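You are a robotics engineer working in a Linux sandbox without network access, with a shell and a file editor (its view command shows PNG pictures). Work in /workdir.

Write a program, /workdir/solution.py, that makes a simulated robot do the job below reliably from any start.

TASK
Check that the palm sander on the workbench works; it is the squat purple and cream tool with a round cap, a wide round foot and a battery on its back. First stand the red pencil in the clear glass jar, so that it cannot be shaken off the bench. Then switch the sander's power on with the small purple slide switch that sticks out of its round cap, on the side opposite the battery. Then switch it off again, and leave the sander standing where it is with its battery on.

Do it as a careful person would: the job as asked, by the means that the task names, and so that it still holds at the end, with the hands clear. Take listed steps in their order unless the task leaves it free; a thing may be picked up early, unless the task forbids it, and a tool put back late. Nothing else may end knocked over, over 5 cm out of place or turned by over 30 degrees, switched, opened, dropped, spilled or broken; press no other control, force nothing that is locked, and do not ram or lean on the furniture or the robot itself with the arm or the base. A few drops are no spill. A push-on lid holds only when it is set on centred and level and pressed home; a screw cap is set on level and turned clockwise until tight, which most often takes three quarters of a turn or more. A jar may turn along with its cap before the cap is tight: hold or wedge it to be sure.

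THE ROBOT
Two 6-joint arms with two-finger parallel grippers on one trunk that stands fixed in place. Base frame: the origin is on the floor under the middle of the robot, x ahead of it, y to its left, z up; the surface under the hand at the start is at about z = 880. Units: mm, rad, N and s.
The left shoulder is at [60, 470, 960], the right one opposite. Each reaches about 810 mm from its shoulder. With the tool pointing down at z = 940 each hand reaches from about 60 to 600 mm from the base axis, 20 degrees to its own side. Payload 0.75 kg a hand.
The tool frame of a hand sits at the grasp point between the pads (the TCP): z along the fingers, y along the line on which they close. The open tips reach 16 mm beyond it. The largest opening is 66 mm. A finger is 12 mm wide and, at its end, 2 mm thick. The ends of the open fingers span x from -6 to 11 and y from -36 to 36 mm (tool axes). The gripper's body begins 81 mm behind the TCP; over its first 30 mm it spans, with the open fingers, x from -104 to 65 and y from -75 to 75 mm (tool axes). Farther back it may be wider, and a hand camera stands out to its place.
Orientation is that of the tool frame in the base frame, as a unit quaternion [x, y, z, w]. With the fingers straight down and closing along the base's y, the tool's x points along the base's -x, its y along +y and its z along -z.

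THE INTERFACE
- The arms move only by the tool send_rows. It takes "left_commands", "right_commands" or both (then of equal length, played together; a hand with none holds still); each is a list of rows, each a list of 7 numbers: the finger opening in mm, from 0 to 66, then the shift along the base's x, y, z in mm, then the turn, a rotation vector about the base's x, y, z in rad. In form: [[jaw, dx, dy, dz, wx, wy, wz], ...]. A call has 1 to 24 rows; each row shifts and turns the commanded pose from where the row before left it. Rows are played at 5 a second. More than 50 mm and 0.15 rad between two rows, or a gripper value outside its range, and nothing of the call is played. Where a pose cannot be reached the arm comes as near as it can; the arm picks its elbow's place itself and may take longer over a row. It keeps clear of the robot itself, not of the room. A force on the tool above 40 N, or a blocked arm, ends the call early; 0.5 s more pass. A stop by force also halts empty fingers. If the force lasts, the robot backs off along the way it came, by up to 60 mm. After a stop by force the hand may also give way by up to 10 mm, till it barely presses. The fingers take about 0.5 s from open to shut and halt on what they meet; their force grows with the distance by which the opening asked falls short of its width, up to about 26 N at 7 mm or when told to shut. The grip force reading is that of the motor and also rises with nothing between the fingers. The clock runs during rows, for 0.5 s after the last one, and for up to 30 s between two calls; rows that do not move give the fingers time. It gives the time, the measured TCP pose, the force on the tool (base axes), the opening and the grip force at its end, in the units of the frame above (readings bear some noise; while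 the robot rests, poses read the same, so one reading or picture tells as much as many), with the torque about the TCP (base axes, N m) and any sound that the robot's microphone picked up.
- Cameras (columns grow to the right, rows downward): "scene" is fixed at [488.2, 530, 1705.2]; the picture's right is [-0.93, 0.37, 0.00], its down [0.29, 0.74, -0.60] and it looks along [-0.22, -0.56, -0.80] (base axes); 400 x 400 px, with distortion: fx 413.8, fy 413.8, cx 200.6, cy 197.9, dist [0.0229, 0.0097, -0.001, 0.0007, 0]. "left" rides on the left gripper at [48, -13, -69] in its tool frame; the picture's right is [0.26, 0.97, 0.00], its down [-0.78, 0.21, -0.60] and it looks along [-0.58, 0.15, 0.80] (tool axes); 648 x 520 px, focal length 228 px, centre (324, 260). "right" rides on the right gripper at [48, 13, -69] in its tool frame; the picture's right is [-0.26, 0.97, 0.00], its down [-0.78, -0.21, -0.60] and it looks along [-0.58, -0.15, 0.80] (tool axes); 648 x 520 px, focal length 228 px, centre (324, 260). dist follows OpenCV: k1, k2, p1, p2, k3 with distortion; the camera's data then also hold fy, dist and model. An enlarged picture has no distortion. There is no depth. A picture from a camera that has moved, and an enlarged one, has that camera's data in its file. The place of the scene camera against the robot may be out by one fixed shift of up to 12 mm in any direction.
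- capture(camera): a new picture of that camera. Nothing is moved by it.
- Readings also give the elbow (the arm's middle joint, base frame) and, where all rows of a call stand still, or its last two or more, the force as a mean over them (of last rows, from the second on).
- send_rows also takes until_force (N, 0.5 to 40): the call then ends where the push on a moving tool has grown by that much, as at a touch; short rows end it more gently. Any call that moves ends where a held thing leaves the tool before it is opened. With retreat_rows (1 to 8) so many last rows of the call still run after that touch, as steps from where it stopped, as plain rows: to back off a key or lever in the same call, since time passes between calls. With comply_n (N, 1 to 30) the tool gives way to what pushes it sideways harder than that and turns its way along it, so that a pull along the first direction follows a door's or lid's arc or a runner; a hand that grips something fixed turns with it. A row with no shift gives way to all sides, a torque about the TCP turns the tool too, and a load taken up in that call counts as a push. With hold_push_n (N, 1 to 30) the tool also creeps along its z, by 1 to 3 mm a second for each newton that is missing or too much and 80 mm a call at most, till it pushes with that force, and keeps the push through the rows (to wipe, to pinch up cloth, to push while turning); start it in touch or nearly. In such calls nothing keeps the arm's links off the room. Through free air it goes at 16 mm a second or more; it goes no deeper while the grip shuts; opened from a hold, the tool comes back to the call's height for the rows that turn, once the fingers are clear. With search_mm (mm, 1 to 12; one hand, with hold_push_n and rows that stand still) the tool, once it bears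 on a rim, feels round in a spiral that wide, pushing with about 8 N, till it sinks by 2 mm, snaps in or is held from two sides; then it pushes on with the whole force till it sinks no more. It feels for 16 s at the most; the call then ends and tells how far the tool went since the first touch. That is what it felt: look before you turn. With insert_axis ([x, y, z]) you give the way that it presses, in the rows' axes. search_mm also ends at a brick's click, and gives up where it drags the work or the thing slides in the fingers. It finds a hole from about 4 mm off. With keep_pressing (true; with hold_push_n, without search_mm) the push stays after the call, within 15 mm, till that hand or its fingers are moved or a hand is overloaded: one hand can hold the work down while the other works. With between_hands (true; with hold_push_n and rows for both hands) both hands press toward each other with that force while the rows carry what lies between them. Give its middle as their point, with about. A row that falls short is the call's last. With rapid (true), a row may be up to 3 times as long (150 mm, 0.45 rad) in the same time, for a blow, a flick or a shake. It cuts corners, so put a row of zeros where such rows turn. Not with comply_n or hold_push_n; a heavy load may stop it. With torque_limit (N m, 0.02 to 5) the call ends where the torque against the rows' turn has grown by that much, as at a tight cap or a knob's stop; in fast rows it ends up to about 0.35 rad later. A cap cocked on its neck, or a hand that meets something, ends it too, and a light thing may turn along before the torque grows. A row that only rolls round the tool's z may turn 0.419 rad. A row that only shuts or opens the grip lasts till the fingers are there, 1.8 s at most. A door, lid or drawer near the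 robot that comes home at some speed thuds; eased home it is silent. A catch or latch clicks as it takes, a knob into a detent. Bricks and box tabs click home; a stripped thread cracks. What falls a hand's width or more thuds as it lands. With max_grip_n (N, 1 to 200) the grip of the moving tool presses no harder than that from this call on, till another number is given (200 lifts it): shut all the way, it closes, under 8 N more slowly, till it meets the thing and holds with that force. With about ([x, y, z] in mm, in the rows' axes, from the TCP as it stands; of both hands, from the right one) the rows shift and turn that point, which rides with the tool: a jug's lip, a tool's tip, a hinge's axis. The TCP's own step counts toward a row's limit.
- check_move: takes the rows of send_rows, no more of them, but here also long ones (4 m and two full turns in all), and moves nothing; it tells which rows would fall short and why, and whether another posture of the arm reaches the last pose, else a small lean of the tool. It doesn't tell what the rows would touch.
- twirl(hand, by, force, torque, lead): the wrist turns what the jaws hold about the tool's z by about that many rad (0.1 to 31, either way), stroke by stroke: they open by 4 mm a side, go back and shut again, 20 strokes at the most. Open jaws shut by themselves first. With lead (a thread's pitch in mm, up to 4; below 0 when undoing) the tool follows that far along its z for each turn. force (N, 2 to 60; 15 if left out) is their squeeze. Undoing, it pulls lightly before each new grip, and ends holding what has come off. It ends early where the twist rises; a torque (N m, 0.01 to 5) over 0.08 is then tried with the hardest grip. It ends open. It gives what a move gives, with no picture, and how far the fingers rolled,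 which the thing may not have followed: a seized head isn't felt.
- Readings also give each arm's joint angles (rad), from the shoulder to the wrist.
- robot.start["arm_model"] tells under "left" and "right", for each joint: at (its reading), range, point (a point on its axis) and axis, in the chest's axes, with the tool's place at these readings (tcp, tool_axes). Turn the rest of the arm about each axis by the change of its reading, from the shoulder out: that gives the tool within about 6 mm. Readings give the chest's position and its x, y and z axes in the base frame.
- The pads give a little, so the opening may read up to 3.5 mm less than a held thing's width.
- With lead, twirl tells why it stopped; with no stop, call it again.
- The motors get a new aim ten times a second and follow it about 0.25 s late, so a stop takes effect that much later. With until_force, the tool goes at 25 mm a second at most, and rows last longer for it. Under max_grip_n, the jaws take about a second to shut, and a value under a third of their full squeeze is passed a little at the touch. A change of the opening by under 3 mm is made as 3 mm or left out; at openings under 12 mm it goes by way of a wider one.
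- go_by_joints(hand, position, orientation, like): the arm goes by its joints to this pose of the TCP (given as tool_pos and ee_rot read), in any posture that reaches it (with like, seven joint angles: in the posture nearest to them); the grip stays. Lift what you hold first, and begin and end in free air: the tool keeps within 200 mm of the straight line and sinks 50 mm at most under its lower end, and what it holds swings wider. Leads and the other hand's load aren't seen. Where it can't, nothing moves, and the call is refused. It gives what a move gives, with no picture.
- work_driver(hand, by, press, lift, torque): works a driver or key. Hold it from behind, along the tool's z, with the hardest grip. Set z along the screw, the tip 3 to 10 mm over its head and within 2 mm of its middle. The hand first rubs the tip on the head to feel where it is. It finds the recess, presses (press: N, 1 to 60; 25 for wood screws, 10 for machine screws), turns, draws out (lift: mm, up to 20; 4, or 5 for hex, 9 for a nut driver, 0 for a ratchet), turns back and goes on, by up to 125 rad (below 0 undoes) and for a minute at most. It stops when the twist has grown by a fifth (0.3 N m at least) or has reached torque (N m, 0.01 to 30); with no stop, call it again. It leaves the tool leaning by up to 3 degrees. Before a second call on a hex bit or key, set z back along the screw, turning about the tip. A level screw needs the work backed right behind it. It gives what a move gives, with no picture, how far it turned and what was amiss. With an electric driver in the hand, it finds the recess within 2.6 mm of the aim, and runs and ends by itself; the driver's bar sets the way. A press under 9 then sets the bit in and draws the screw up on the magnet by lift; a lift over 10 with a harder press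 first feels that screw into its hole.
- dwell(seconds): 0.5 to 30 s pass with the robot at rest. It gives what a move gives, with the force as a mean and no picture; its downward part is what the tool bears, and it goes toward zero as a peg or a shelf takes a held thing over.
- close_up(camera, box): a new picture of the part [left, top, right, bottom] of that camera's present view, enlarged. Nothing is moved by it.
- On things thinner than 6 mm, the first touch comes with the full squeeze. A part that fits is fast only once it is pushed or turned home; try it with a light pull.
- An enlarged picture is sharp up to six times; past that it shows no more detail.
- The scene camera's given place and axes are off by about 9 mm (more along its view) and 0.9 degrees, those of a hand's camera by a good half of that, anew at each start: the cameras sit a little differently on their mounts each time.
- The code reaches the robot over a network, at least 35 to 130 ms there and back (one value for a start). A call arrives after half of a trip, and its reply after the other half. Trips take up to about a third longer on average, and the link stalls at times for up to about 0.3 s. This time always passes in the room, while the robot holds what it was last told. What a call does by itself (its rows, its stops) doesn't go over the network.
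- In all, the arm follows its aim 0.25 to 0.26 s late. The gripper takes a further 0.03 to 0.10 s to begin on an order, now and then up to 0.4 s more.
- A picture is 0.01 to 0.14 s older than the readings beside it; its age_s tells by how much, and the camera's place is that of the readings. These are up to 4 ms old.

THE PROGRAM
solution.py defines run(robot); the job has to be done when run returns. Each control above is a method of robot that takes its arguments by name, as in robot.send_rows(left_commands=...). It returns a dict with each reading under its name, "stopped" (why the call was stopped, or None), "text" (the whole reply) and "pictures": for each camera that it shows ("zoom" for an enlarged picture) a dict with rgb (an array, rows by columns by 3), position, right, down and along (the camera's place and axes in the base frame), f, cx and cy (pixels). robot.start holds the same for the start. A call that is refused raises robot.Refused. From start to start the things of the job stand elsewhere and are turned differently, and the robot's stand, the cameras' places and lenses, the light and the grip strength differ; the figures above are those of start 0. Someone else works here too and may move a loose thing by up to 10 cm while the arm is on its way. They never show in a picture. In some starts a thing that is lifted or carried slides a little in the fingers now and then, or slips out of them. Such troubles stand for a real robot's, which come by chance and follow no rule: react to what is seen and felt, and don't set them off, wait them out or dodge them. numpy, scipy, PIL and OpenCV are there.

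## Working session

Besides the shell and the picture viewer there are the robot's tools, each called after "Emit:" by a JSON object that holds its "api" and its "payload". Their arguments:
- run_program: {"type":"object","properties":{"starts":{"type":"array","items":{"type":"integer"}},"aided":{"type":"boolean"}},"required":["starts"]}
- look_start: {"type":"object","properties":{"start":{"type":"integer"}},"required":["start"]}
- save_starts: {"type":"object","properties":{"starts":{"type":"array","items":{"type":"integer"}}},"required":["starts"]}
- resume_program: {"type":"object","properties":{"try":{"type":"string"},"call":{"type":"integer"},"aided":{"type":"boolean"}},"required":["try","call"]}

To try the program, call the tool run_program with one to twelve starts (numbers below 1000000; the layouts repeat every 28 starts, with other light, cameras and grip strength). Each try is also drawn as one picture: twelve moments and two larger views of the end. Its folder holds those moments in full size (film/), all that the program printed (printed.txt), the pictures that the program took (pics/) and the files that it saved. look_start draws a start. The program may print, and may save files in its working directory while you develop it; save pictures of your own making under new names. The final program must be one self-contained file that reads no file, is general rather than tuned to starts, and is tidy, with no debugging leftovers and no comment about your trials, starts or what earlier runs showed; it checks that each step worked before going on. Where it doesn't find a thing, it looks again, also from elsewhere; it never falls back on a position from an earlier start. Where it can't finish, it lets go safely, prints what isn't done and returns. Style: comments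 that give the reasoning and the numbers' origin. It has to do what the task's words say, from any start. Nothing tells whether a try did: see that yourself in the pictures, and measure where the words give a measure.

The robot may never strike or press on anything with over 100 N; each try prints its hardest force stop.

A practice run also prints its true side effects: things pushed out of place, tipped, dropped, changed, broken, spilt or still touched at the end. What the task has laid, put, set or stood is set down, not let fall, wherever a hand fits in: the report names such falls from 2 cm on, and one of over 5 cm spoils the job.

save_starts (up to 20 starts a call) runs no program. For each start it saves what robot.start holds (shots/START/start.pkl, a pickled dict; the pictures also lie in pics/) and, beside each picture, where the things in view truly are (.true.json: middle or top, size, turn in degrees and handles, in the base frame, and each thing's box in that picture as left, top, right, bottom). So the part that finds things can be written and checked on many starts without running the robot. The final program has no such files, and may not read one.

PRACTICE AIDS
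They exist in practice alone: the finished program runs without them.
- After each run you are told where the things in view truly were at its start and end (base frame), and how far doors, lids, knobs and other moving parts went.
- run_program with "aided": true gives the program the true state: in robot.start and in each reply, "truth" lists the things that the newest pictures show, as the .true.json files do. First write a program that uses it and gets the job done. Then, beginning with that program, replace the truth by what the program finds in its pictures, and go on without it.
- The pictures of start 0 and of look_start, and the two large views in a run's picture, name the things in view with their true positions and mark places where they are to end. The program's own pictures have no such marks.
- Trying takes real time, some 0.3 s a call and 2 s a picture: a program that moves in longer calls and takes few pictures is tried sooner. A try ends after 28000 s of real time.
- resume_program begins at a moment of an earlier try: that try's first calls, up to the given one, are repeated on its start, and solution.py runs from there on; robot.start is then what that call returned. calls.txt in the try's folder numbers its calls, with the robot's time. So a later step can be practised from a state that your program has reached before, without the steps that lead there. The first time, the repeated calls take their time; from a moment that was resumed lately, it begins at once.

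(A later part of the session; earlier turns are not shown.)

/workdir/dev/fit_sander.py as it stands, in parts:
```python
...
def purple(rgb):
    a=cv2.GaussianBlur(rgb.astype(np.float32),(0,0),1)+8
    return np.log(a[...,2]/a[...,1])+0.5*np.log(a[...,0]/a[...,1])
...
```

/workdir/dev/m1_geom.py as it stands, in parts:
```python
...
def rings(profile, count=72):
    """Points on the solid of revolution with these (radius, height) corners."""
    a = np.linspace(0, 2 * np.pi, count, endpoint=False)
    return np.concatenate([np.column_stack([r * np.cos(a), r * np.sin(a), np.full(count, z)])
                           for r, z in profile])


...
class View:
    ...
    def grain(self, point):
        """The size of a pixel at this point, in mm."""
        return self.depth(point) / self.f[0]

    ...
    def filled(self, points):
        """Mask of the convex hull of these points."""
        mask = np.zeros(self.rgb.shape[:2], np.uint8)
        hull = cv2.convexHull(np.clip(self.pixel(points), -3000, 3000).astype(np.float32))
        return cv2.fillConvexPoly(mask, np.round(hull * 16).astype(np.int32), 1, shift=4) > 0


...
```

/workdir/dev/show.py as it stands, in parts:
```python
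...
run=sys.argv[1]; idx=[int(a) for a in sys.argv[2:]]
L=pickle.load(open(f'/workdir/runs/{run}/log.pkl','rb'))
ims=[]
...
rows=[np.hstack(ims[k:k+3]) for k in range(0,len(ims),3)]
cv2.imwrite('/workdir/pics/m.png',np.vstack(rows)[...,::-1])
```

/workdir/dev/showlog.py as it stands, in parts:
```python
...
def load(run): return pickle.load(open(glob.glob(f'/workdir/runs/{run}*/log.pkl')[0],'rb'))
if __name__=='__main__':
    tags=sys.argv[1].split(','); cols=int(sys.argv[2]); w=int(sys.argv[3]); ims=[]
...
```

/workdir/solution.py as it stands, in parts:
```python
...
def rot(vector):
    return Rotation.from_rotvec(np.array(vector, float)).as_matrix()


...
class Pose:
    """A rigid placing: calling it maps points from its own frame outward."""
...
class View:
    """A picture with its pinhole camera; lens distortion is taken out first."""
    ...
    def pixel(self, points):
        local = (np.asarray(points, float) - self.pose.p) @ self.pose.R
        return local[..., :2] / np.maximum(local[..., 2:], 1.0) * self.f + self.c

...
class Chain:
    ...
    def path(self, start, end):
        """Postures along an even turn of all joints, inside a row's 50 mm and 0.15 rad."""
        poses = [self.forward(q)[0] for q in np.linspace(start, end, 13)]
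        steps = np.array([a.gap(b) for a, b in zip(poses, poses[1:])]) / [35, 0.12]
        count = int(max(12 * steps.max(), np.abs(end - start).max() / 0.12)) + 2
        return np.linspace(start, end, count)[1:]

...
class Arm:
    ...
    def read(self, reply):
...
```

Emit:
{"api": "run_program", "payload": {"starts": [110,111,112,113,114,115,116,117,118,119,120,121], "aided": true}}

```text
start 110: the program ran to its end; ended at 215 s after 167 calls; force stops 1, the hardest at 40 N; side effects: none; picture: runs/013_start110/film.png
truly, at the start (base frame, mm): pencil middle [281.0, 223.0, 884.0], turned -85.0 degrees; glass brush jar middle [363.0, 195.0, 934.0], turned 90.0 degrees; sander switch middle [396.0, -75.0, 1002.0], slid to 0.0 (shut 0.0, open 9.0); four amp hour battery middle [400.0, 45.0, 972.0], turned -90.0 degrees; palm sander middle [402.0, -30.0, 951.0], turned -90.0 degrees; sanding block middle [560.0, -457.0, 895.0], turned -6.0 degrees; pine cleat middle [542.0, 210.0, 894.0], turned -90.0 degrees; medium sanding disc middle [400.0, -30.0, 881.0], turned -90.0 degrees; steel parts dish middle [575.0, -585.0, 901.0], turned -90.0 degrees; pencilled plywood panel middle [580.0, -300.0, 889.0], turned -92.0 degrees; four amp hour battery middle [629.0, 38.0, 917.0], turned -90.0 degrees
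truly, at the end (base frame, mm): pencil middle [356.0, 187.0, 961.0], turned 32.0 degrees; glass brush jar middle [363.0, 195.0, 934.0], turned 90.0 degrees; sander switch middle [393.0, -75.0, 1002.0], slid to 0.0 (shut 0.0, open 9.0); sanding block middle [560.0, -457.0, 895.0], turned -6.0 degrees; second cleat screw middle [542.0, 236.0, 909.0], slid to 8.0 (shut 0.0, open 8.0); coarse sanding disc middle [580.0, 415.0, 881.0], turned -95.0 degrees; pencilled plywood panel middle [580.0, -300.0, 889.0], turned -92.0 degrees; steel parts dish middle [575.0, -585.0, 901.0], turned -90.0 degrees; pine cleat middle [542.0, 210.0, 894.0], turned -90.0 degrees; four amp hour battery middle [400.0, 45.0, 972.0], turned -91.0 degrees; third cleat screw middle [542.0, 184.0, 909.0], slid to 8.0 (shut 0.0, open 8.0)
truly, parts that move: sander switch slides from 0 (shut) to 9 (open) mm: 0 at the start, 0 to 9 on the way, 0 at the end; first cleat screw slides from 0 (shut) to 8 (open) mm: 8 at the start, 8 to 8 on the way, 8 at the end; second cleat screw slides from 0 (shut) to 8 (open) mm: 8 at the start, 8 to 8 on the way, 8 at the end; third cleat screw slides from 0 (shut) to 8 (open) mm: 8 at the start, 8 to 8 on the way, 8 at the end; fourth cleat screw slides from 0 (shut) to 8 (open) mm: 8 at the start, 8 to 8 on the way, 8 at the end; left workbench drawer slides from 0 (shut) to 380 (open) mm: 0 at the start, 0 to 0 on the way, 0 at the end; middle workbench drawer slides from 0 (shut) to 380 (open) mm: 0 at the start, 0 to 0 on the way, 0 at the end; purple driver bit turns from 0 (shut) to 360 (open) degrees: -0 at the start, -0 to -0 on the way, -0 at the end
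t 215.0 ["STOPPED time_s: 41.0\nleft_tool_pos: [269.9, 277.7, 896.9]\nleft_ee_rot: [0.715, -0.663, 0.162, 0.149]\nleft_ft_force: [-4.1, 0.4, -0.3]\nleft_mean force: [0.6, 1.75, 9.89]\nleft_moment: [-0.12, -0.33, 0.23]\nleft_opening: 0.0\nleft_finger_force: 26.0\nleft_joint angles: [0.483, -0.209, 0.0, 2.459, 0.578, 0.73, 1.724]\nleft_elbow: [56.9, 471.9, 1266.1]\nright_tool_pos: [278.8, -422.8, 1182.7]\nright_ee_rot: [0.001, 1.0, 0.002, 0.005]\nright_ft_force: [2.8, 0.1, 5.2]\nright_mean force: [2.85, 0.69, 1.04]\nright_moment: [-0.05, 0.34, -0.01]\nright_opening: 66.0\nright_finger_force: 0.1\nright_joint angles: [0.211, -0.37, 0.0, 1.525, 0.002, 1.976, 0.213]\nright_elbow: [7.9, -481.0, 1261.2]\nleft joints allow a turn about the tool's z of: [4.712, -1.222]\nchest position: [-0.2, -0.2, 959.8]\nchest axes: [[1.0, 0.0, 0.0], [0.0, 1.0, 0.0001], [0.0, -0.0001, 1.0]]\nstops so far: 1, the hardest at 40 N\nstopped in row 1 (left hand): the force on the tool passed its limit at 40 N (the readings are from after the stop); the commanded pose is now the measured one", 'TROUBLE the pencil is not in the fingers']

start 111: the program ran to its end; ended at 219 s after 164 calls; force stops 0; side effects: none; picture: runs/013_start111/film.png
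truly, at the start (base frame, mm): pencil middle [317.0, 42.0, 884.0], turned 66.0 degrees; glass brush jar middle [483.0, 173.0, 934.0], turned 26.0 degrees; sander switch middle [446.0, -125.0, 1002.0], slid to 0.0 (shut 0.0, open 9.0); palm sander middle [452.0, -80.0, 951.0], turned -90.0 degrees; four amp hour battery middle [450.0, -5.0, 972.0], turned -90.0 degrees; medium sanding disc middle [450.0, -80.0, 881.0], turned -90.0 degrees; purple driver bit middle [605.0, -184.0, 909.0], turned to -0.0 degrees (shut 0.0, open 360.0)
truly, at the end (base frame, mm): pencil middle [317.0, 42.0, 884.0], turned 66.0 degrees; glass brush jar middle [483.0, 173.0, 934.0], turned 26.0 degrees; sanding block middle [610.0, -507.0, 895.0], turned -6.0 degrees
truly, parts that move: sander switch slides from 0 (shut) to 9 (open) mm: 0 at the start, 0 to 0 on the way, 0 at the end; purple driver bit turns from 0 (shut) to 360 (open) degrees: -0 at the start, -0 to -0 on the way, -0 at the end; third cleat screw slides from 0 (shut) to 8 (open) mm: 8 at the start, 8 to 8 on the way, 8 at the end; fourth cleat screw slides from 0 (shut) to 8 (open) mm: 8 at the start, 8 to 8 on the way, 8 at the end; first cleat screw slides from 0 (shut) to 8 (open) mm: 8 at the start, 8 to 8 on the way, 8 at the end; second cleat screw slides from 0 (shut) to 8 (open) mm: 8 at the start, 8 to 8 on the way, 8 at the end
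Not done: stand the pencil in the jar; switch the sander on; switch the sander off (not found: jar).
t 219.3 ['TROUBLE not found: jar', 'TROUBLE not found: jar', 'TROUBLE not found: jar', 'TROUBLE not found: jar', 'TROUBLE not found: jar', 'TROUBLE not found: jar']

start 112: the program ran to its end; ended at 209 s after 167 calls; force stops 0; side effects: none; picture: runs/013_start112/film.png
truly, at the start (base frame, mm): pencil middle [408.0, 110.0, 884.0], turned -176.0 degrees; glass brush jar middle [456.0, 293.0, 934.0], turned 124.0 degrees; four amp hour battery middle [450.0, 45.0, 972.0], turned -90.0 degrees; palm sander middle [452.0, -30.0, 951.0], turned -90.0 degrees; medium sanding disc middle [450.0, -30.0, 881.0], turned -90.0 degrees; sanding block middle [610.0, -457.0, 895.0], turned -6.0 degrees; fourth cleat screw middle [592.0, 132.0, 909.0], slid to 8.0 (shut 0.0, open 8.0); third cleat screw middle [592.0, 184.0, 909.0], slid to 8.0 (shut 0.0, open 8.0); steel parts dish middle [625.0, -585.0, 901.0], turned -90.0 degrees; second cleat screw middle [592.0, 236.0, 909.0], slid to 8.0 (shut 0.0, open 8.0); pine cleat middle [592.0, 210.0, 894.0], turned -90.0 degrees
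truly, at the end (base frame, mm): pencil middle [475.0, 60.0, 884.0], turned -175.0 degrees; glass brush jar middle [456.0, 293.0, 934.0], turned 124.0 degrees; sander switch middle [446.0, -75.0, 1002.0], slid to 0.0 (shut 0.0, open 9.0); sanding block middle [610.0, -457.0, 895.0], turned -6.0 degrees
truly, parts that move: fourth cleat screw slides from 0 (shut) to 8 (open) mm: 8 at the start, 8 to 8 on the way, 8 at the end; third cleat screw slides from 0 (shut) to 8 (open) mm: 8 at the start, 8 to 8 on the way, 8 at the end; second cleat screw slides from 0 (shut) to 8 (open) mm: 8 at the start, 8 to 8 on the way, 8 at the end; sander switch slides from 0 (shut) to 9 (open) mm: 0 at the start, 0 to 0 on the way, 0 at the end; left workbench drawer slides from 0 (shut) to 380 (open) mm: 0 at the start, 0 to 0 on the way, 0 at the end; middle workbench drawer slides from 0 (shut) to 380 (open) mm: 0 at the start, 0 to 0 on the way, 0 at the end; purple driver bit turns from 0 (shut) to 360 (open) degrees: -0 at the start, -0 to -0 on the way, -0 at the end; purple driver trigger slides from 0 (shut) to 8 (open) mm: -0 at the start, -0 to -0 on the way, -0 at the end
Not done: stand the pencil in the jar; switch the sander on; switch the sander off (there is no room to take the pencil).
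t 209.4 ['TROUBLE the pencil does not go into the jar', 'TROUBLE the pencil is no longer where it lay', 'TROUBLE there is no room to take the pencil', 'TROUBLE there is no room to take the pencil', 'TROUBLE there is no room to take the pencil', 'TROUBLE there is no room to take the pencil']

start 113: the program ran to its end; ended at 181 s after 148 calls; force stops 1, the hardest at 40 N; side effects: none; picture: runs/013_start113/film.png
truly, at the start (base frame, mm): pencil middle [344.0, 84.0, 884.0], turned -70.0 degrees; glass brush jar middle [447.0, 262.0, 934.0], turned -76.0 degrees; sander switch middle [445.0, -125.0, 1002.0], slid to 0.0 (shut 0.0, open 9.0); four amp hour battery middle [450.0, -5.0, 972.0], turned -90.0 degrees; palm sander middle [452.0, -80.0, 951.0], turned -90.0 degrees; medium sanding disc middle [450.0, -80.0, 881.0], turned -90.0 degrees; pine cleat middle [592.0, 160.0, 894.0], turned -90.0 degrees; purple driver bit middle [605.0, -184.0, 909.0], turned to -0.0 degrees (shut 0.0, open 360.0)
truly, at the end (base frame, mm): pencil middle [458.0, 279.0, 968.0], turned -125.0 degrees; glass brush jar middle [447.0, 262.0, 934.0], turned -76.0 degrees; sander switch middle [460.0, -122.0, 1002.0], slid to 0.0 (shut 0.0, open 9.0); sanding block middle [610.0, -507.0, 895.0], turned -6.0 degrees
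truly, parts that move: sander switch slides from 0 (shut) to 9 (open) mm: 0 at the start, 0 to 9 on the way, 0 at the end; purple driver bit turns from 0 (shut) to 360 (open) degrees: -0 at the start, -0 to -0 on the way, -0 at the end; fourth cleat screw slides from 0 (shut) to 8 (open) mm: 8 at the start, 8 to 8 on the way, 8 at the end; left workbench drawer slides from 0 (shut) to 380 (open) mm: 0 at the start, 0 to 0 on the way, 0 at the end; middle workbench drawer slides from 0 (shut) to 380 (open) mm: 0 at the start, 0 to 0 on the way, 0 at the end; purple driver trigger slides from 0 (shut) to 8 (open) mm: -0 at the start, -0 to -0 on the way, -0 at the end; purple driver direction switch slides from -4 (shut) to 4 (open) mm: -4 at the start, -4 to -4 on the way, -4 at the end; third cleat screw slides from 0 (shut) to 8 (open) mm: 8 at the start, 8 to 8 on the way, 8 at the end
t 181.1 ["STOPPED time_s: 143.2\nleft_tool_pos: [281.1, 422.8, 1181.1]\nleft_ee_rot: [-0.001, 1.0, 0.004, 0.002]\nleft_ft_force: [-2.2, 0.7, -5.1]\nleft_mean force: [-1.62, 0.15, -0.83]\nleft_moment: [-0.07, -0.34, 0.01]\nleft_opening: 40.3\nleft_finger_force: 0.0\nleft_joint angles: [0.216, -0.358, 0.0, 1.522, -0.007, 1.977, 0.215]\nleft_elbow: [12.2, 481.0, 1262.2]\nright_tool_pos: [470.1, -127.5, 992.4]\nright_ee_rot: [-0.684, 0.705, 0.13, 0.137]\nright_ft_force: [16.2, 10.1, 0.7]\nright_mean force: [-22.3, -16.91, 10.11]\nright_moment: [-0.27, 0.17, 0.09]\nright_opening: 30.0\nright_finger_force: 0.1\nright_joint angles: [0.583, 0.468, 0.0, 1.178, 0.318, 1.279, -1.016]\nright_elbow: [216.9, -366.1, 1200.8]\nright joints allow a turn about the tool's z of: [4.014, -1.92]\nchest position: [0.1, 0.2, 960.1]\nchest axes: [[1.0, 0.0, 0.0], [0.0, 1.0, 0.0], [0.0, 0.0, 1.0]]\nheard: click\nstops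 so far: 1, the hardest at 40 N\nstopped in row 1 (right hand): the force on the tool passed its limit at 40 N (the readings are from after the stop); the commanded pose is now the measured one"]

start 114: the program ran to its end; ended at 187 s after 149 calls; force stops 0; side effects: none; picture: runs/013_start114/film.png
truly, at the start (base frame, mm): pencil middle [336.0, 248.0, 884.0], turned 168.0 degrees; glass brush jar middle [383.0, 84.0, 934.0], turned -15.0 degrees; sander switch middle [396.0, -125.0, 1002.0], slid to 0.0 (shut 0.0, open 9.0); four amp hour battery middle [400.0, -5.0, 972.0], turned -90.0 degrees; palm sander middle [402.0, -80.0, 951.0], turned -90.0 degrees; medium sanding disc middle [400.0, -80.0, 881.0], turned -90.0 degrees; third cleat screw middle [542.0, 134.0, 909.0], slid to 8.0 (shut 0.0, open 8.0); fourth cleat screw middle [542.0, 82.0, 909.0], slid to 8.0 (shut 0.0, open 8.0); second cleat screw middle [542.0, 186.0, 909.0], slid to 8.0 (shut 0.0, open 8.0); pine cleat middle [542.0, 160.0, 894.0], turned -90.0 degrees; first cleat screw middle [542.0, 238.0, 909.0], slid to 8.0 (shut 0.0, open 8.0); purple driver bit middle [555.0, -184.0, 909.0], turned to -0.0 degrees (shut 0.0, open 360.0); purple driver trigger middle [611.0, -136.0, 911.0], slid to -0.0 (shut 0.0, open 8.0)
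truly, at the end (base frame, mm): pencil middle [382.0, 84.0, 970.0], turned 44.0 degrees; glass brush jar middle [383.0, 84.0, 934.0], turned -15.0 degrees; sander switch middle [396.0, -125.0, 1002.0], slid to 0.0 (shut 0.0, open 9.0); sanding block middle [560.0, -507.0, 895.0], turned -6.0 degrees; first cleat screw middle [542.0, 238.0, 909.0], slid to 8.0 (shut 0.0, open 8.0); pencilled plywood panel middle [580.0, -350.0, 889.0], turned -92.0 degrees; coarse sanding disc middle [580.0, 365.0, 881.0], turned -95.0 degrees; palm sander middle [402.0, -80.0, 951.0], turned -90.0 degrees; second cleat screw middle [542.0, 186.0, 909.0], slid to 8.0 (shut 0.0, open 8.0)
truly, parts that move: sander switch slides from 0 (shut) to 9 (open) mm: 0 at the start, 0 to 9 on the way, 0 at the end; third cleat screw slides from 0 (shut) to 8 (open) mm: 8 at the start, 8 to 8 on the way, 8 at the end; fourth cleat screw slides from 0 (shut) to 8 (open) mm: 8 at the start, 8 to 8 on the way, 8 at the end; second cleat screw slides from 0 (shut) to 8 (open) mm: 8 at the start, 8 to 8 on the way, 8 at the end; first cleat screw slides from 0 (shut) to 8 (open) mm: 8 at the start, 8 to 8 on the way, 8 at the end; purple driver bit turns from 0 (shut) to 360 (open) degrees: -0 at the start, -0 to -0 on the way, -0 at the end; purple driver trigger slides from 0 (shut) to 8 (open) mm: -0 at the start, -0 to -0 on the way, -0 at the end; left workbench drawer slides from 0 (shut) to 380 (open) mm: 0 at the start, 0 to 0 on the way, 0 at the end
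t 187.3 []

start 115: the program ran to its end; ended at 180 s after 142 calls; force stops 0; side effects: none; picture: runs/013_start115/film.png
truly, at the start (base frame, mm): pencil middle [284.0, 39.0, 884.0], turned 92.0 degrees; glass brush jar middle [422.0, 123.0, 934.0], turned 121.0 degrees; sander switch middle [396.0, -175.0, 1002.0], slid to 0.0 (shut 0.0, open 9.0); palm sander middle [402.0, -130.0, 951.0], turned -90.0 degrees; four amp hour battery middle [400.0, -55.0, 972.0], turned -90.0 degrees; medium sanding disc middle [400.0, -130.0, 881.0], turned -90.0 degrees; purple driver bit middle [555.0, -234.0, 909.0], turned to -0.0 degrees (shut 0.0, open 360.0); thick pine board middle [590.0, 540.0, 897.0], turned -87.0 degrees; purple driver trigger middle [611.0, -186.0, 911.0], slid to -0.0 (shut 0.0, open 8.0); coarse sanding disc middle [580.0, 315.0, 881.0], turned -95.0 degrees; impact driver middle [636.0, -176.0, 915.0], turned -90.0 degrees
truly, at the end (base frame, mm): pencil middle [404.0, 115.0, 968.0], turned -160.0 degrees; glass brush jar middle [422.0, 123.0, 934.0], turned 121.0 degrees; sander switch middle [398.0, -176.0, 1002.0], slid to 0.0 (shut 0.0, open 9.0); palm sander middle [404.0, -131.0, 951.0], turned -89.0 degrees; pencilled plywood panel middle [580.0, -400.0, 889.0], turned -92.0 degrees; sanding block middle [560.0, -557.0, 895.0], turned -6.0 degrees; purple driver bit middle [555.0, -234.0, 909.0], turned to -0.0 degrees (shut 0.0, open 360.0); medium sanding disc middle [402.0, -131.0, 881.0], turned -89.0 degrees; coarse sanding disc middle [580.0, 315.0, 881.0], turned -95.0 degrees; thick pine board middle [590.0, 540.0, 897.0], turned -87.0 degrees; four amp hour battery middle [400.0, -56.0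, 972.0], turned -89.0 degrees
truly, parts that move: sander switch slides from 0 (shut) to 9 (open) mm: 0 at the start, 0 to 9 on the way, 0 at the end; purple driver bit turns from 0 (shut) to 360 (open) degrees: -0 at the start, -0 to -0 on the way, -0 at the end; purple driver trigger slides from 0 (shut) to 8 (open) mm: -0 at the start, -0 to -0 on the way, -0 at the end; second cleat screw slides from 0 (shut) to 8 (open) mm: 8 at the start, 8 to 8 on the way, 8 at the end; third cleat screw slides from 0 (shut) to 8 (open) mm: 8 at the start, 8 to 8 on the way, 8 at the end; fourth cleat screw slides from 0 (shut) to 8 (open) mm: 8 at the start, 8 to 8 on the way, 8 at the end; left workbench drawer slides from 0 (shut) to 380 (open) mm: 0 at the start, 0 to 0 on the way, 0 at the end; first cleat screw slides from 0 (shut) to 8 (open) mm: 8 at the start, 8 to 8 on the way, 8 at the end
t 180.1 []

start 116: the program ran to its end; ended at 175 s after 138 calls; force stops 0; side effects: none; picture: runs/013_start116/film.png
truly, at the start (base frame, mm): pencil middle [307.0, 91.0, 884.0], turned -95.0 degrees; glass brush jar middle [428.0, 107.0, 934.0], turned -146.0 degrees; sander switch middle [445.0, -125.0, 1002.0], slid to 0.0 (shut 0.0, open 9.0); four amp hour battery middle [450.0, -5.0, 972.0], turned -90.0 degrees; palm sander middle [452.0, -80.0, 951.0], turned -90.0 degrees; medium sanding disc middle [450.0, -80.0, 881.0], turned -90.0 degrees; purple driver bit middle [605.0, -184.0, 909.0], turned to -0.0 degrees (shut 0.0, open 360.0)
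truly, at the end (base frame, mm): pencil middle [427.0, 127.0, 968.0], turned -79.0 degrees; glass brush jar middle [428.0, 107.0, 934.0], turned -146.0 degrees; sander switch middle [447.0, -125.0, 1002.0], slid to 0.0 (shut 0.0, open 9.0); sanding block middle [610.0, -507.0, 895.0], turned -6.0 degrees
truly, parts that move: sander switch slides from 0 (shut) to 9 (open) mm: 0 at the start, 0 to 9 on the way, 0 at the end; purple driver bit turns from 0 (shut) to 360 (open) degrees: -0 at the start, -0 to -0 on the way, -0 at the end; fourth cleat screw slides from 0 (shut) to 8 (open) mm: 8 at the start, 8 to 8 on the way, 8 at the end; left workbench drawer slides from 0 (shut) to 380 (open) mm: 0 at the start, 0 to 0 on the way, 0 at the end; first cleat screw slides from 0 (shut) to 8 (open) mm: 8 at the start, 8 to 8 on the way, 8 at the end; middle workbench drawer slides from 0 (shut) to 380 (open) mm: 0 at the start, 0 to 0 on the way, 0 at the end; purple driver trigger slides from 0 (shut) to 8 (open) mm: -0 at the start, -0 to -0 on the way, -0 at the end; purple driver direction switch slides from -4 (shut) to 4 (open) mm: -4 at the start, -4 to -4 on the way, -4 at the end
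t 175.3 []

start 117: the program ran to its end; ended at 154 s after 117 calls; force stops 0; side effects: none; picture: runs/013_start117/film.png
truly, at the start (base frame, mm): pencil middle [389.0, 329.0, 884.0], turned -34.0 degrees; glass brush jar middle [442.0, 133.0, 934.0], turned -110.0 degrees; sander switch middle [446.0, -75.0, 1002.0], slid to 0.0 (shut 0.0, open 9.0); four amp hour battery middle [450.0, 45.0, 972.0], turned -90.0 degrees; palm sander middle [452.0, -30.0, 951.0], turned -90.0 degrees; medium sanding disc middle [450.0, -30.0, 881.0], turned -90.0 degrees; sanding block middle [610.0, -457.0, 895.0], turned -6.0 degrees; steel parts dish middle [625.0, -585.0, 901.0], turned -90.0 degrees; pine cleat middle [592.0, 210.0, 894.0], turned -90.0 degrees
truly, at the end (base frame, mm): pencil middle [455.0, 149.0, 968.0], turned -141.0 degrees; glass brush jar middle [442.0, 133.0, 934.0], turned -110.0 degrees; sander switch middle [454.0, -75.0, 1002.0], slid to 9.0 (shut 0.0, open 9.0); first cleat screw middle [592.0, 288.0, 909.0], slid to 8.0 (shut 0.0, open 8.0); sanding block middle [610.0, -457.0, 895.0], turned -6.0 degrees
truly, parts that move: sander switch slides from 0 (shut) to 9 (open) mm: 0 at the start, 0 to 9 on the way, 9 at the end; fourth cleat screw slides from 0 (shut) to 8 (open) mm: 8 at the start, 8 to 8 on the way, 8 at the end; left workbench drawer slides from 0 (shut) to 380 (open) mm: 0 at the start, 0 to 0 on the way, 0 at the end; middle workbench drawer slides from 0 (shut) to 380 (open) mm: 0 at the start, 0 to 0 on the way, 0 at the end; purple driver trigger slides from 0 (shut) to 8 (open) mm: -0 at the start, -0 to -0 on the way, -0 at the end; purple driver bit turns from 0 (shut) to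 360 (open) degrees: -0 at the start, -0 to -0 on the way, -0 at the end; purple driver direction switch slides from -4 (shut) to 4 (open) mm: -4 at the start, -4 to -4 on the way, -4 at the end; third cleat screw slides from 0 (shut) to 8 (open) mm: 8 at the start, 8 to 8 on the way, 8 at the end
t 153.5 []

start 118: the program ran to its end; ended at 226 s after 172 calls; force stops 0; side effects: none; picture: runs/013_start118/film.png
truly, at the start (base frame, mm): pencil middle [362.0, 208.0, 884.0], turned -88.0 degrees; glass brush jar middle [288.0, 155.0, 934.0], turned -159.0 degrees; sander switch middle [395.0, -75.0, 1002.0], slid to 0.0 (shut 0.0, open 9.0); four amp hour battery middle [400.0, 45.0, 972.0], turned -90.0 degrees; palm sander middle [402.0, -30.0, 951.0], turned -90.0 degrees; medium sanding disc middle [400.0, -30.0, 881.0], turned -90.0 degrees; fourth cleat screw middle [542.0, 132.0, 909.0], slid to 8.0 (shut 0.0, open 8.0); purple driver bit middle [555.0, -134.0, 909.0], turned to -0.0 degrees (shut 0.0, open 360.0); third cleat screw middle [542.0, 184.0, 909.0], slid to 8.0 (shut 0.0, open 8.0); pine cleat middle [542.0, 210.0, 894.0], turned -90.0 degrees; purple driver trigger middle [611.0, -86.0, 911.0], slid to -0.0 (shut 0.0, open 8.0); purple driver direction switch middle [632.0, -100.0, 907.0], slid to -4.0 (shut -4.0, open 4.0)
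truly, at the end (base frame, mm): pencil middle [305.0, 165.0, 968.0], turned -153.0 degrees; glass brush jar middle [288.0, 155.0, 934.0], turned -159.0 degrees; sander switch middle [395.0, -75.0, 1002.0], slid to 0.0 (shut 0.0, open 9.0); first cleat screw middle [542.0, 288.0, 909.0], slid to 8.0 (shut 0.0, open 8.0); sanding block middle [560.0, -457.0, 895.0], turned -6.0 degrees; second cleat screw middle [542.0, 236.0, 909.0], slid to 8.0 (shut 0.0, open 8.0); coarse sanding disc middle [580.0, 415.0, 881.0], turned -95.0 degrees; pencilled plywood panel middle [580.0, -300.0, 889.0], turned -92.0 degrees; steel parts dish middle [575.0, -585.0, 901.0], turned -90.0 degrees; pine cleat middle [542.0, 210.0, 894.0], turned -90.0 degrees; third cleat screw middle [542.0, 184.0, 909.0], slid to 8.0 (shut 0.0, open 8.0); four amp hour battery middle [400.0, 45.0, 972.0], turned -90.0 degrees
truly, parts that move: sander switch slides from 0 (shut) to 9 (open) mm: 0 at the start, 0 to 8.9 on the way, 0 at the end; fourth cleat screw slides from 0 (shut) to 8 (open) mm: 8 at the start, 8 to 8 on the way, 8 at the end; purple driver bit turns from 0 (shut) to 360 (open) degrees: -0 at the start, -0 to -0 on the way, -0 at the end; third cleat screw slides from 0 (shut) to 8 (open) mm: 8 at the start, 8 to 8 on the way, 8 at the end; purple driver trigger slides from 0 (shut) to 8 (open) mm: -0 at the start, -0 to -0 on the way, -0 at the end; purple driver direction switch slides from -4 (shut) to 4 (open) mm: -4 at the start, -4 to -4 on the way, -4 at the end; second cleat screw slides from 0 (shut) to 8 (open) mm: 8 at the start, 8 to 8 on the way, 8 at the end; first cleat screw slides from 0 (shut) to 8 (open) mm: 8 at the start, 8 to 8 on the way, 8 at the end
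t 226.5 ["STOPPED time_s: 49.2\nleft_tool_pos: [365.3, 260.5, 935.1]\nleft_ee_rot: [0.707, -0.672, 0.161, 0.148]\nleft_ft_force: [0.9, -1.8, 0.9]\nleft_moment: [0.12, -0.1, 0.06]\nleft_opening: 0.0\nleft_finger_force: 17.2\nleft_joint angles: [0.394, 0.005, 0.0, 2.066, 0.499, 0.927, 1.738]\nleft_elbow: [116.1, 447.1, 1260.0]\nright_tool_pos: [277.6, -423.0, 1179.7]\nright_ee_rot: [-0.003, 1.0, 0.004, 0.006]\nright_ft_force: [-0.4, 1.1, -0.2]\nright_moment: [0.08, 0.02, 0.0]\nright_opening: 66.0\nright_finger_force: 0.1\nright_joint angles: [0.208, -0.379, 0.0, 1.541, 0.007, 1.965, 0.202]\nright_elbow: [6.0, -481.1, 1261.0]\nleft joints allow a turn about the tool's z of: [4.712, -1.222]\nchest position: [0.1, -0.1, 960.0]\nchest axes: [[1.0, 0.0, 0.0], [0.0, 1.0, 0.0], [0.0, 0.0, 1.0]]\nstopped in row 7 (left hand): the held thing left the tool; the commanded pose is now the measured one", 'TROUBLE the pencil is not in the fingers']

start 119: the program ran to its end; ended at 795 s after 585 calls; force stops 0; side effects: none; picture: runs/013_start119/film.png
truly, at the start (base frame, mm): pencil middle [256.0, 88.0, 884.0], turned 84.0 degrees; glass brush jar middle [440.0, 288.0, 934.0], turned -105.0 degrees; sander switch middle [396.0, -75.0, 1002.0], slid to 0.0 (shut 0.0, open 9.0); four amp hour battery middle [400.0, 45.0, 972.0], turned -90.0 degrees; palm sander middle [402.0, -30.0, 951.0], turned -90.0 degrees; medium sanding disc middle [400.0, -30.0, 881.0], turned -90.0 degrees; purple driver bit middle [555.0, -134.0, 909.0], turned to -0.0 degrees (shut 0.0, open 360.0); pine cleat middle [542.0, 210.0, 894.0], turned -90.0 degrees; purple driver trigger middle [611.0, -86.0, 911.0], slid to -0.0 (shut 0.0, open 8.0)
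truly, at the end (base frame, mm): pencil middle [452.0, 304.0, 968.0], turned 59.0 degrees; glass brush jar middle [440.0, 288.0, 934.0], turned -105.0 degrees; sander switch middle [404.0, -75.0, 1002.0], slid to 8.9 (shut 0.0, open 9.0); first cleat screw middle [542.0, 288.0, 909.0], slid to 8.0 (shut 0.0, open 8.0); sanding block middle [560.0, -457.0, 895.0], turned -6.0 degrees; second cleat screw middle [542.0, 236.0, 909.0], slid to 8.0 (shut 0.0, open 8.0); coarse sanding disc middle [580.0, 415.0, 881.0], turned -95.0 degrees; pencilled plywood panel middle [580.0, -300.0, 889.0], turned -92.0 degrees; pine cleat middle [542.0, 210.0, 894.0], turned -90.0 degrees; steel parts dish middle [575.0, -585.0, 901.0], turned -90.0 degrees; third cleat screw middle [542.0, 184.0, 909.0], slid to 8.0 (shut 0.0, open 8.0); four amp hour battery middle [400.0, 45.0, 972.0], turned -90.0 degrees
truly, parts that move: sander switch slides from 0 (shut) to 9 (open) mm: 0 at the start, 0 to 9 on the way, 8.9 at the end; purple driver bit turns from 0 (shut) to 360 (open) degrees: -0 at the start, -0 to -0 on the way, -0 at the end; purple driver trigger slides from 0 (shut) to 8 (open) mm: -0 at the start, -0 to -0 on the way, -0 at the end; third cleat screw slides from 0 (shut) to 8 (open) mm: 8 at the start, 8 to 8 on the way, 8 at the end; fourth cleat screw slides from 0 (shut) to 8 (open) mm: 8 at the start, 8 to 8 on the way, 8 at the end; second cleat screw slides from 0 (shut) to 8 (open) mm: 8 at the start, 8 to 8 on the way, 8 at the end; left workbench drawer slides from 0 (shut) to 380 (open) mm: 0 at the start, 0 to 0 on the way, 0 at the end; middle workbench drawer slides from 0 (shut) to 380 (open) mm: 0 at the start, 0 to 0 on the way, 0 at the end
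t 795.3 ['TROUBLE the pencil is no longer where it lay', 'TROUBLE the pencil is no longer where it lay', 'TROUBLE the pencil does not go into the jar', 'TROUBLE the pencil does not go into the jar', 'TROUBLE the pencil does not go into the jar', 'TROUBLE the lamp does not follow the switch', 'TROUBLE the lamp does not follow the switch']

start 120: the program ran to its end; ended at 241 s after 172 calls; force stops 0; side effects: none; picture: runs/013_start120/film.png
truly, at the start (base frame, mm): pencil middle [317.0, 53.0, 884.0], turned 86.0 degrees; glass brush jar middle [456.0, 141.0, 934.0], turned 130.0 degrees; sander switch middle [445.0, -175.0, 1002.0], slid to 0.0 (shut 0.0, open 9.0); palm sander middle [452.0, -130.0, 951.0], turned -90.0 degrees; four amp hour battery middle [450.0, -55.0, 972.0], turned -90.0 degrees; medium sanding disc middle [450.0, -130.0, 881.0], turned -90.0 degrees; purple driver bit middle [604.0, -234.0, 909.0], turned to -0.0 degrees (shut 0.0, open 360.0); thick pine board middle [640.0, 540.0, 897.0], turned -87.0 degrees
truly, at the end (base frame, mm): pencil middle [465.0, 124.0, 968.0], turned -67.0 degrees; glass brush jar middle [456.0, 141.0, 934.0], turned 130.0 degrees; sander switch middle [444.0, -175.0, 1002.0], slid to 0.0 (shut 0.0, open 9.0); palm sander middle [451.0, -130.0, 951.0], turned -91.0 degrees
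truly, parts that move: sander switch slides from 0 (shut) to 9 (open) mm: 0 at the start, 0 to 9 on the way, 0 at the end; purple driver bit turns from 0 (shut) to 360 (open) degrees: -0 at the start, -0 to -0 on the way, -0 at the end; third cleat screw slides from 0 (shut) to 8 (open) mm: 8 at the start, 8 to 8 on the way, 8 at the end; fourth cleat screw slides from 0 (shut) to 8 (open) mm: 8 at the start, 8 to 8 on the way, 8 at the end; left workbench drawer slides from 0 (shut) to 380 (open) mm: 0 at the start, 0 to 0 on the way, 0 at the end; middle workbench drawer slides from 0 (shut) to 380 (open) mm: 0 at the start, 0 to 0 on the way, 0 at the end; purple driver trigger slides from 0 (shut) to 8 (open) mm: -0 at the start, -0 to -0 on the way, -0 at the end; second cleat screw slides from 0 (shut) to 8 (open) mm: 8 at the start, 8 to 8 on the way, 8 at the end
t 241.1 ['TROUBLE the pencil is no longer where it lay', "STOPPED time_s: 77.3\nleft_tool_pos: [308.3, 45.6, 1050.4]\nleft_ee_rot: [-0.661, 0.721, -0.136, -0.159]\nleft_ft_force: [6.4, -9.5, 7.1]\nleft_moment: [0.32, 0.15, -0.06]\nleft_opening: 0.0\nleft_finger_force: 24.5\nleft_joint angles: [0.925, 0.241, 0.0, 1.344, 0.304, 1.258, 2.358]\nleft_elbow: [138.2, 366.1, 1237.2]\nright_tool_pos: [281.1, -422.9, 1182.4]\nright_ee_rot: [0.0, 1.0, -0.002, 0.001]\nright_ft_force: [-0.7, 0.1, -0.4]\nright_moment: [0.05, -0.01, 0.04]\nright_opening: 66.1\nright_finger_force: 0.1\nright_joint angles: [0.213, -0.358, 0.0, 1.515, -0.003, 1.983, 0.209]\nright_elbow: [12.1, -480.2, 1261.9]\nleft joints allow a turn about the tool's z of: [5.411, -0.698]\nchest position: [0.1, 0.2, 960.3]\nchest axes: [[1.0, 0.0, 0.0], [0.0, 1.0, 0.0], [0.0, 0.0, 1.0]]\nstopped in row 5 (left hand): the held thing left the tool; the commanded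 pose is now the measured one", 'TROUBLE the left hand was stopped on its way']

start 121: the program ran to its end; ended at 214 s after 123 calls; force stops 0; side effects: none; picture: runs/013_start121/film.png
truly, at the start (base frame, mm): pencil middle [287.0, 145.0, 884.0], turned -144.0 degrees; glass brush jar middle [413.0, 158.0, 934.0], turned 9.0 degrees; sander switch middle [395.0, -125.0, 1002.0], slid to 0.0 (shut 0.0, open 9.0); four amp hour battery middle [400.0, -5.0, 972.0], turned -90.0 degrees; palm sander middle [402.0, -80.0, 951.0], turned -90.0 degrees; medium sanding disc middle [400.0, -80.0, 881.0], turned -90.0 degrees; pine cleat middle [542.0, 160.0, 894.0], turned -90.0 degrees; purple driver bit middle [555.0, -184.0, 909.0], turned to -0.0 degrees (shut 0.0, open 360.0); purple driver trigger middle [611.0, -136.0, 911.0], slid to -0.0 (shut 0.0, open 8.0); four amp hour battery middle [629.0, -12.0, 917.0], turned -90.0 degrees
truly, at the end (base frame, mm): pencil middle [370.0, 401.0, 884.0], turned -17.0 degrees; glass brush jar middle [413.0, 158.0, 934.0], turned 9.0 degrees; sander switch middle [395.0, -125.0, 1002.0], slid to 0.0 (shut 0.0, open 9.0); sanding block middle [560.0, -507.0, 895.0], turned -6.0 degrees; pencilled plywood panel middle [580.0, -350.0, 889.0], turned -92.0 degrees; coarse sanding disc middle [580.0, 365.0, 881.0], turned -95.0 degrees; palm sander middle [402.0, -80.0, 951.0], turned -90.0 degrees; thick pine board middle [590.0, 590.0, 897.0], turned -87.0 degrees
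truly, parts that move: sander switch slides from 0 (shut) to 9 (open) mm: 0 at the start, 0 to 0 on the way, 0 at the end; purple driver bit turns from 0 (shut) to 360 (open) degrees: -0 at the start, -0 to -0 on the way, -0 at the end; purple driver trigger slides from 0 (shut) to 8 (open) mm: -0 at the start, -0 to -0 on the way, -0 at the end; third cleat screw slides from 0 (shut) to 8 (open) mm: 8 at the start, 8 to 8 on the way, 8 at the end; second cleat screw slides from 0 (shut) to 8 (open) mm: 8 at the start, 8 to 8 on the way, 8 at the end; fourth cleat screw slides from 0 (shut) to 8 (open) mm: 8 at the start, 8 to 8 on the way, 8 at the end; first cleat screw slides from 0 (shut) to 8 (open) mm: 8 at the start, 8 to 8 on the way, 8 at the end; left workbench drawer slides from 0 (shut) to 380 (open) mm: 0 at the start, 0 to 0 on the way, 0 at the end
Not done: stand the pencil in the jar; switch the sander on; switch the sander off (the left hand cannot reach where it has to go).
t 213.5 ['TROUBLE the left hand finds no free way', 'TROUBLE the left hand finds no free way', 'TROUBLE the left hand finds no free way', 'TROUBLE the left hand cannot reach where it has to go', 'TROUBLE the left hand finds no free way', 'TROUBLE the left hand cannot reach where it has to go']
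```

```bash
cd /workdir/runs; grep -v settle 013_start117/notes.txt | tail -22 | cut -c1-220; echo; grep -v settle 013_start119/notes.txt | grep -E "lamp|slide|pinch|TROUBLE" | cut -c1-200; grep -h lamp 013_start11[03-68]/notes.txt 013_start120/notes.txt | tr '\n' ' '
```

```text
   sander (array([444.3, -32.7, 882. ]), array([ -0.4,   0.8, -87.8]), 'tip', array([ 77.1,  -2.9, 176.9])) {'share': 0.76}
lamp False {'glow': 0.0}
  look 19 sander right t 122.60 [ 443.6  -91.4 1032.6] open 30.00
   sander (array([445.8, -32.9, 881.8]), array([ -0.4,   0.9, -88.7]), 'tip', array([ 55. ,  -5.7, 135. ])) {'share': 0.81}
  look 20 sander right t 123.80 [ 444.3  -87.3 1016.8] open 30.00
   sander (array([446.2, -33.1, 881.7]), array([ -0.4,   0.8, -88.6]), 'tip', array([ 50.9,  -5.2, 119.2])) {'share': 0.81}
  look 21 sander right t 127.50 [ 444.8  -84.  1011.9] open 30.00
   sander (array([446.4, -33.3, 881.6]), array([ -0.5,   0.8, -88.6]), 'tip', array([ 47.5,  -4.7, 114.3])) {'share': 0.78}
pinch 15.40
   slide 0.10 [] [0.1]
   slide 0.24 [] [0.2]
   slide 3.00 [] [3.1]
   slide 6.82 [] [7.4]
   slide 9.10 ['heard: click'] [9.0]
  look 22 sander right t 145.60 [ 447.5 -115.6 1074.7] open 66.10
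   sander (array([443.8, -32.8, 882.4]), array([ -0.3,   0.9, -88.4]), 'tip', array([ 78.9,  -1. , 176.8])) {'share': 0.76}
lamp True {'glow': 2.2337768880374975}
  look 23 sander right t 145.60 [ 447.5 -115.6 1074.7] open 66.10
   sander (array([443.8, -32.8, 882.3]), array([ -0.2,   0.9, -88.5]), 'tip', array([ 78.9,  -0.9, 176.9])) {'share': 0.77}
lamp False {'glow': 0.40292750294380564}
travel left [ 280.   423.1 1180. ] rise 0
travel right [ 280.  -422.9 1180. ] rise 0

TROUBLE the pencil is no longer where it lay
TROUBLE the pencil is no longer where it lay
TROUBLE the pencil does not go into the jar
TROUBLE the pencil does not go into the jar
TROUBLE the pencil does not go into the jar
lamp False {'glow': 0.0}
pinch 15.10
   slide 0.14 [] [0.6]
   slide 1.51 [] [2.3]
   slide 7.91 ['heard: click'] [8.9]
lamp False {'glow': 0.5145727875958057}
TROUBLE the lamp does not follow the switch
lamp False {'glow': 0.17834504529521872}
pinch 15.10
   slide 0.22 [] [0.4]
   slide 1.34 [] [0.5]
   slide 4.32 [] [3.4]
   slide 9.31 ['heard: click'] [8.9]
lamp False {'glow': 0.5191914269558326}
TROUBLE the lamp does not follow the switch
lamp True {'glow': 1.1608466737095264}
lamp False {'glow': 0.35711247312460515}
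lamp False {'glow': 0.0} lamp True {'glow': 12.145361069237332} lamp True {'glow': 13.075916984638745} lamp False {'glow': 0.0} lamp False {'glow': 0.0} lamp True {'glow': 8.799919196408206} lamp True {'glow': 6.43632398152077} lamp False {'glow': 0.0} lamp False {'glow': 0.0} lamp True {'glow': 16.325781904849023} lamp True {'glow': 13.473247706652806} lamp False {'glow': 0.0} lamp False {'glow': 0.0} lamp True {'glow': 12.35383688412696} lamp True {'glow': 12.46747492256757} lamp False {'glow': 0.0} lamp False {'glow': 0.0} lamp True {'glow': 11.736522186312405} lamp True {'glow': 10.090406999274439} lamp False {'glow': 0.0} lamp False {'glow': 0.0} lamp True {'glow': 9.815602423799263} lamp True {'glow': 10.283017482570845} lamp False {'glow': 0.0} lamp False {'glow': 0.0} lamp True {'glow': 19.35267656314478} lamp True {'glow': 17.862359963627426} lamp False {'glow': 0.0} 
```

```bash
cd /workdir/dev; cat > lampshow.py <<'EOF'
import sys, pickle, re, numpy as np, cv2, glob
sys.path.insert(0,'/workdir')
import solution as S
def view_of(e):
    v=S.View(e['pic']); v.pose=S.Pose(e['p'],e['R']); v.hidden=np.unpackbits(e['hidden'])[:v.shade.size].reshape(v.shade.shape); return v
def lamp_items(run):
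    lines=open(run+'/notes.txt').read().split('\n'); L=pickle.load(open(run+'/log.pkl','rb'))
    for i,l in enumerate(lines):
        if l.startswith('lamp'):
            k=int(lines[i-2].split()[1]); nums=[float(x) for x in re.findall(r'-?\d+\.\d*',lines[i-1])]
            pose=S.Pose(nums[:3],S.rot(np.radians(nums[3:6])))
            on=[t.get('now') for t in (L[k]['truth'] or []) if t['name']=='sander switch']
            yield k,view_of(L[k]),pose,on,l
if __name__=='__main__':
    ims=[]
    for run in sys.argv[1:]:
        for k,v,pose,on,l in list(lamp_items('/workdir/runs/'+run))[:4]:
            c=v.pixel(pose([0,0,141])).astype(int)
            im=cv2.getRectSubPix(v.rgb,(130,130),(float(c[0]),float(c[1])))
            im=cv2.resize(im,(260,260),interpolation=cv2.INTER_CUBIC)
            cv2.putText(im,f"{run[-3:]} {k} {on}",(3,14),0,0.5,(255,255,0),1); ims.append(im)
    while len(ims)%6: ims.append(ims[0]*0)
    cv2.imwrite('/workdir/pics/m.png',np.vstack([np.hstack(ims[k:k+6]) for k in range(0,len(ims),6)])[...,::-1])
EOF
python3 lampshow.py 013_start117 013_start119 013_start114
```

```text
(no output)
```

View /workdir/pics/m.png

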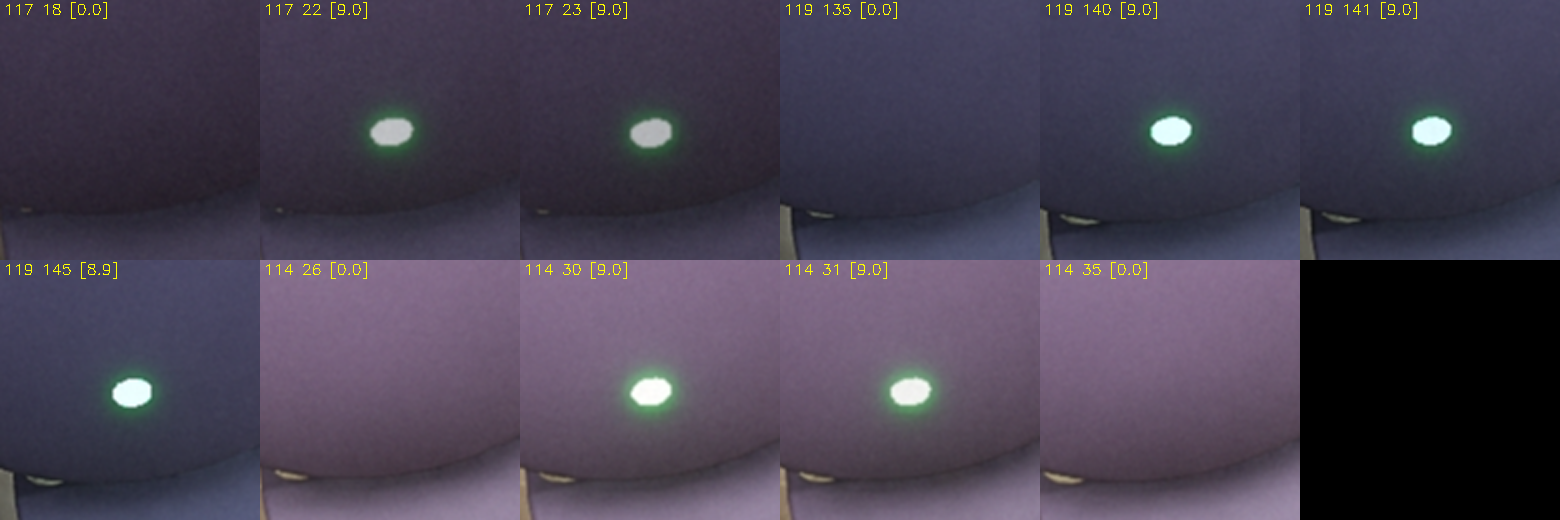

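```bash
cd /workdir/dev; cat > t_lamp.py <<'EOF'
from lampshow import *
for run in sorted(glob.glob('/workdir/runs/01[2-9]*')):
    out=[]
    for k,v,pose,on,l in lamp_items(run):
        crown=v.filled(pose(S.rings([(16,140)]))); p=v.purple[crown]; a=v.grain(pose([0,0,140]))**2
        d=np.median(p)-p
        out.append((on[0] if on else None,[round(float((d>t).sum()*a),1) for t in (0.12,0.2,0.3)]))
    print(run[-3:],out[:5])
EOF
python3 t_lamp.py
```

```text
108 [(0.0, [0.0, 0.0, 0.0]), (9.0, [96.5, 56.1, 35.1]), (9.0, [96.7, 53.6, 34.1]), (0.0, [0.0, 0.0, 0.0])]
109 [(0.0, [0.0, 0.0, 0.0]), (8.9, [108.7, 66.2, 40.4]), (8.9, [109.5, 65.3, 40.1]), (0.0, [0.0, 0.0, 0.0])]
110 [(0.0, [0.0, 0.0, 0.0]), (9.0, [99.5, 53.9, 32.1]), (9.0, [100.8, 55.5, 32.8]), (0.0, [0.0, 0.0, 0.0])]
111 []
112 []
113 [(0.0, [0.0, 0.0, 0.0]), (8.9, [103.0, 64.0, 37.8]), (8.9, [103.9, 62.2, 36.6]), (0.0, [0.0, 0.0, 0.0])]
114 [(0.0, [0.0, 0.0, 0.0]), (9.0, [98.9, 58.3, 34.4]), (9.0, [100.0, 58.5, 33.9]), (0.0, [0.0, 0.0, 0.0])]
115 [(0.0, [0.0, 0.0, 0.0]), (9.0, [100.7, 59.6, 34.8]), (9.0, [101.1, 58.7, 34.6]), (0.0, [0.0, 0.0, 0.0])]
116 [(0.0, [0.0, 0.0, 0.0]), (9.0, [99.7, 61.1, 38.0]), (9.0, [99.1, 60.6, 37.2]), (0.0, [0.0, 0.0, 0.0])]
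117 [(0.0, [0.0, 0.0, 0.0]), (9.0, [103.1, 60.1, 37.2]), (9.0, [103.2, 61.0, 37.1])]
118 [(0.0, [0.0, 0.0, 0.0]), (8.9, [108.4, 62.2, 40.0]), (8.9, [107.0, 62.1, 39.9]), (0.0, [0.0, 0.0, 0.0])]
119 [(0.0, [0.0, 0.0, 0.0]), (9.0, [99.0, 53.6, 32.9]), (9.0, [99.8, 55.6, 33.4]), (8.9, [85.1, 52.0, 31.5]), (8.9, [84.0, 52.4, 31.2])]
120 [(0.0, [0.0, 0.0, 0.0]), (9.0, [103.7, 60.7, 38.6]), (9.0, [102.1, 61.4, 38.4]), (0.0, [0.0, 0.0, 0.0])]
121 []
```

```bash
cd /workdir/runs; grep -E "^survey" 013_start111/notes.txt | head -16| cut -c1-260; echo; grep -A14 -m1 "^pinch" 013_start113/notes.txt | cut -c1-160 | grep -v "^left_\|^right_"; grep -B12 -m1 "^pinch" 013_start113/notes.txt | grep sander | cut -c1-200
```

```text
survey [456.9 -74.2 880. ] None None {'guess': [0.67, 0.35], 'share': 0.75, 'jar': [(0.46, 0.48, 7, 0)]}
survey [456.9 -74.2 880. ] None None {'guess': [0.41, 0.37], 'share': 0.23, 'jar': []}
survey [456.9 -74.2 880. ] None None {'guess': [0.67, 0.36], 'share': 0.66, 'jar': []}
survey [456.9 -74.2 880. ] None [323.8  55.1 884. ] {'guess': [0.72, 0.33], 'share': 0.7, 'jar': [], 'pencil': (132, array([ True,  True]))}
survey [456.9 -74.2 880. ] None [323.8  55.1 884. ] {'guess': [0.55, 0.36], 'share': 0.77, 'jar': []}
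survey [456.9 -74.2 880. ] None [323.8  55.1 884. ] {'guess': [0.4, 0.37], 'jar': []}
survey [456.9 -74.2 880. ] None [323.8  55.1 884. ] {'guess': [0.26, 0.18], 'jar': []}
survey [455.7 -74.7 880. ] None None {'guess': [0.66, 0.35], 'share': 0.74, 'jar': [(0.47, 0.47, 7, 1)], 'pencil': (46, array([ True,  True]))}
survey [455.7 -74.7 880. ] None None {'guess': [0.42, 0.37], 'share': 0.17, 'jar': []}
survey [455.7 -74.7 880. ] None None {'guess': [0.67, 0.36], 'share': 0.65, 'jar': []}
survey [455.7 -74.7 880. ] None [326.1  62.1 884. ] {'guess': [0.72, 0.34], 'share': 0.74, 'jar': [], 'pencil': (115, array([ True,  True]))}
survey [455.7 -74.7 880. ] None [326.1  62.1 884. ] {'guess': [0.56, 0.38], 'share': 0.78, 'jar': []}
survey [455.7 -74.7 880. ] None [326.1  62.1 884. ] {'guess': [0.39, 0.38], 'jar': [(0.4, 0.22, 7, 1)]}
survey [455.7 -74.7 880. ] None [326.1  62.1 884. ] {'guess': [0.27, 0.19], 'jar': []}
survey [456.  -74.3 880. ] None None {'guess': [0.67, 0.34], 'share': 0.74, 'jar': [(0.48, 0.44, 7, 0)], 'pencil': (48, array([ True,  True]))}
survey [456.  -74.3 880. ] None None {'guess': [0.42, 0.37], 'share': 0.17, 'jar': []}

pinch 15.10
   slide 0.14 [] [6.4]
   slide 0.41 [] [6.5]
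   slide 1.36 [] [6.6]
   slide 3.31 [] [6.6]
   slide 6.51 [] [6.6]
   slide 8.71 [] [6.6]
   slide 11.86 [] [6.6]
   slide 14.52 [] [6.6]
STOPPED time_s: 143.2
   sander (array([452. , -73.6, 884. ]), array([  1.1,   1.5, -92.1]), 'tip', array([ 53.1,  -2.8, 133.9])) {'share': 0.79}
  look 20 sander right t 131.10 [ 446.9 -129.2 1020. ] open 30.00
   sander (array([452.1, -74.2, 883.4]), array([  1. ,   1.5, -92. ]), 'tip', array([ 48.5,  -4. , 122.1])) {'share': 0.83}
  look 21 sander right t 133.40 [ 446.9 -127.8 1011.5] open 30.00
   sander (array([452.3, -74.7, 883.2]), array([  1. ,   1.5, -92.1]), 'tip', array([ 47.1,  -4.1, 113.6])) {'share': 0.79}
```

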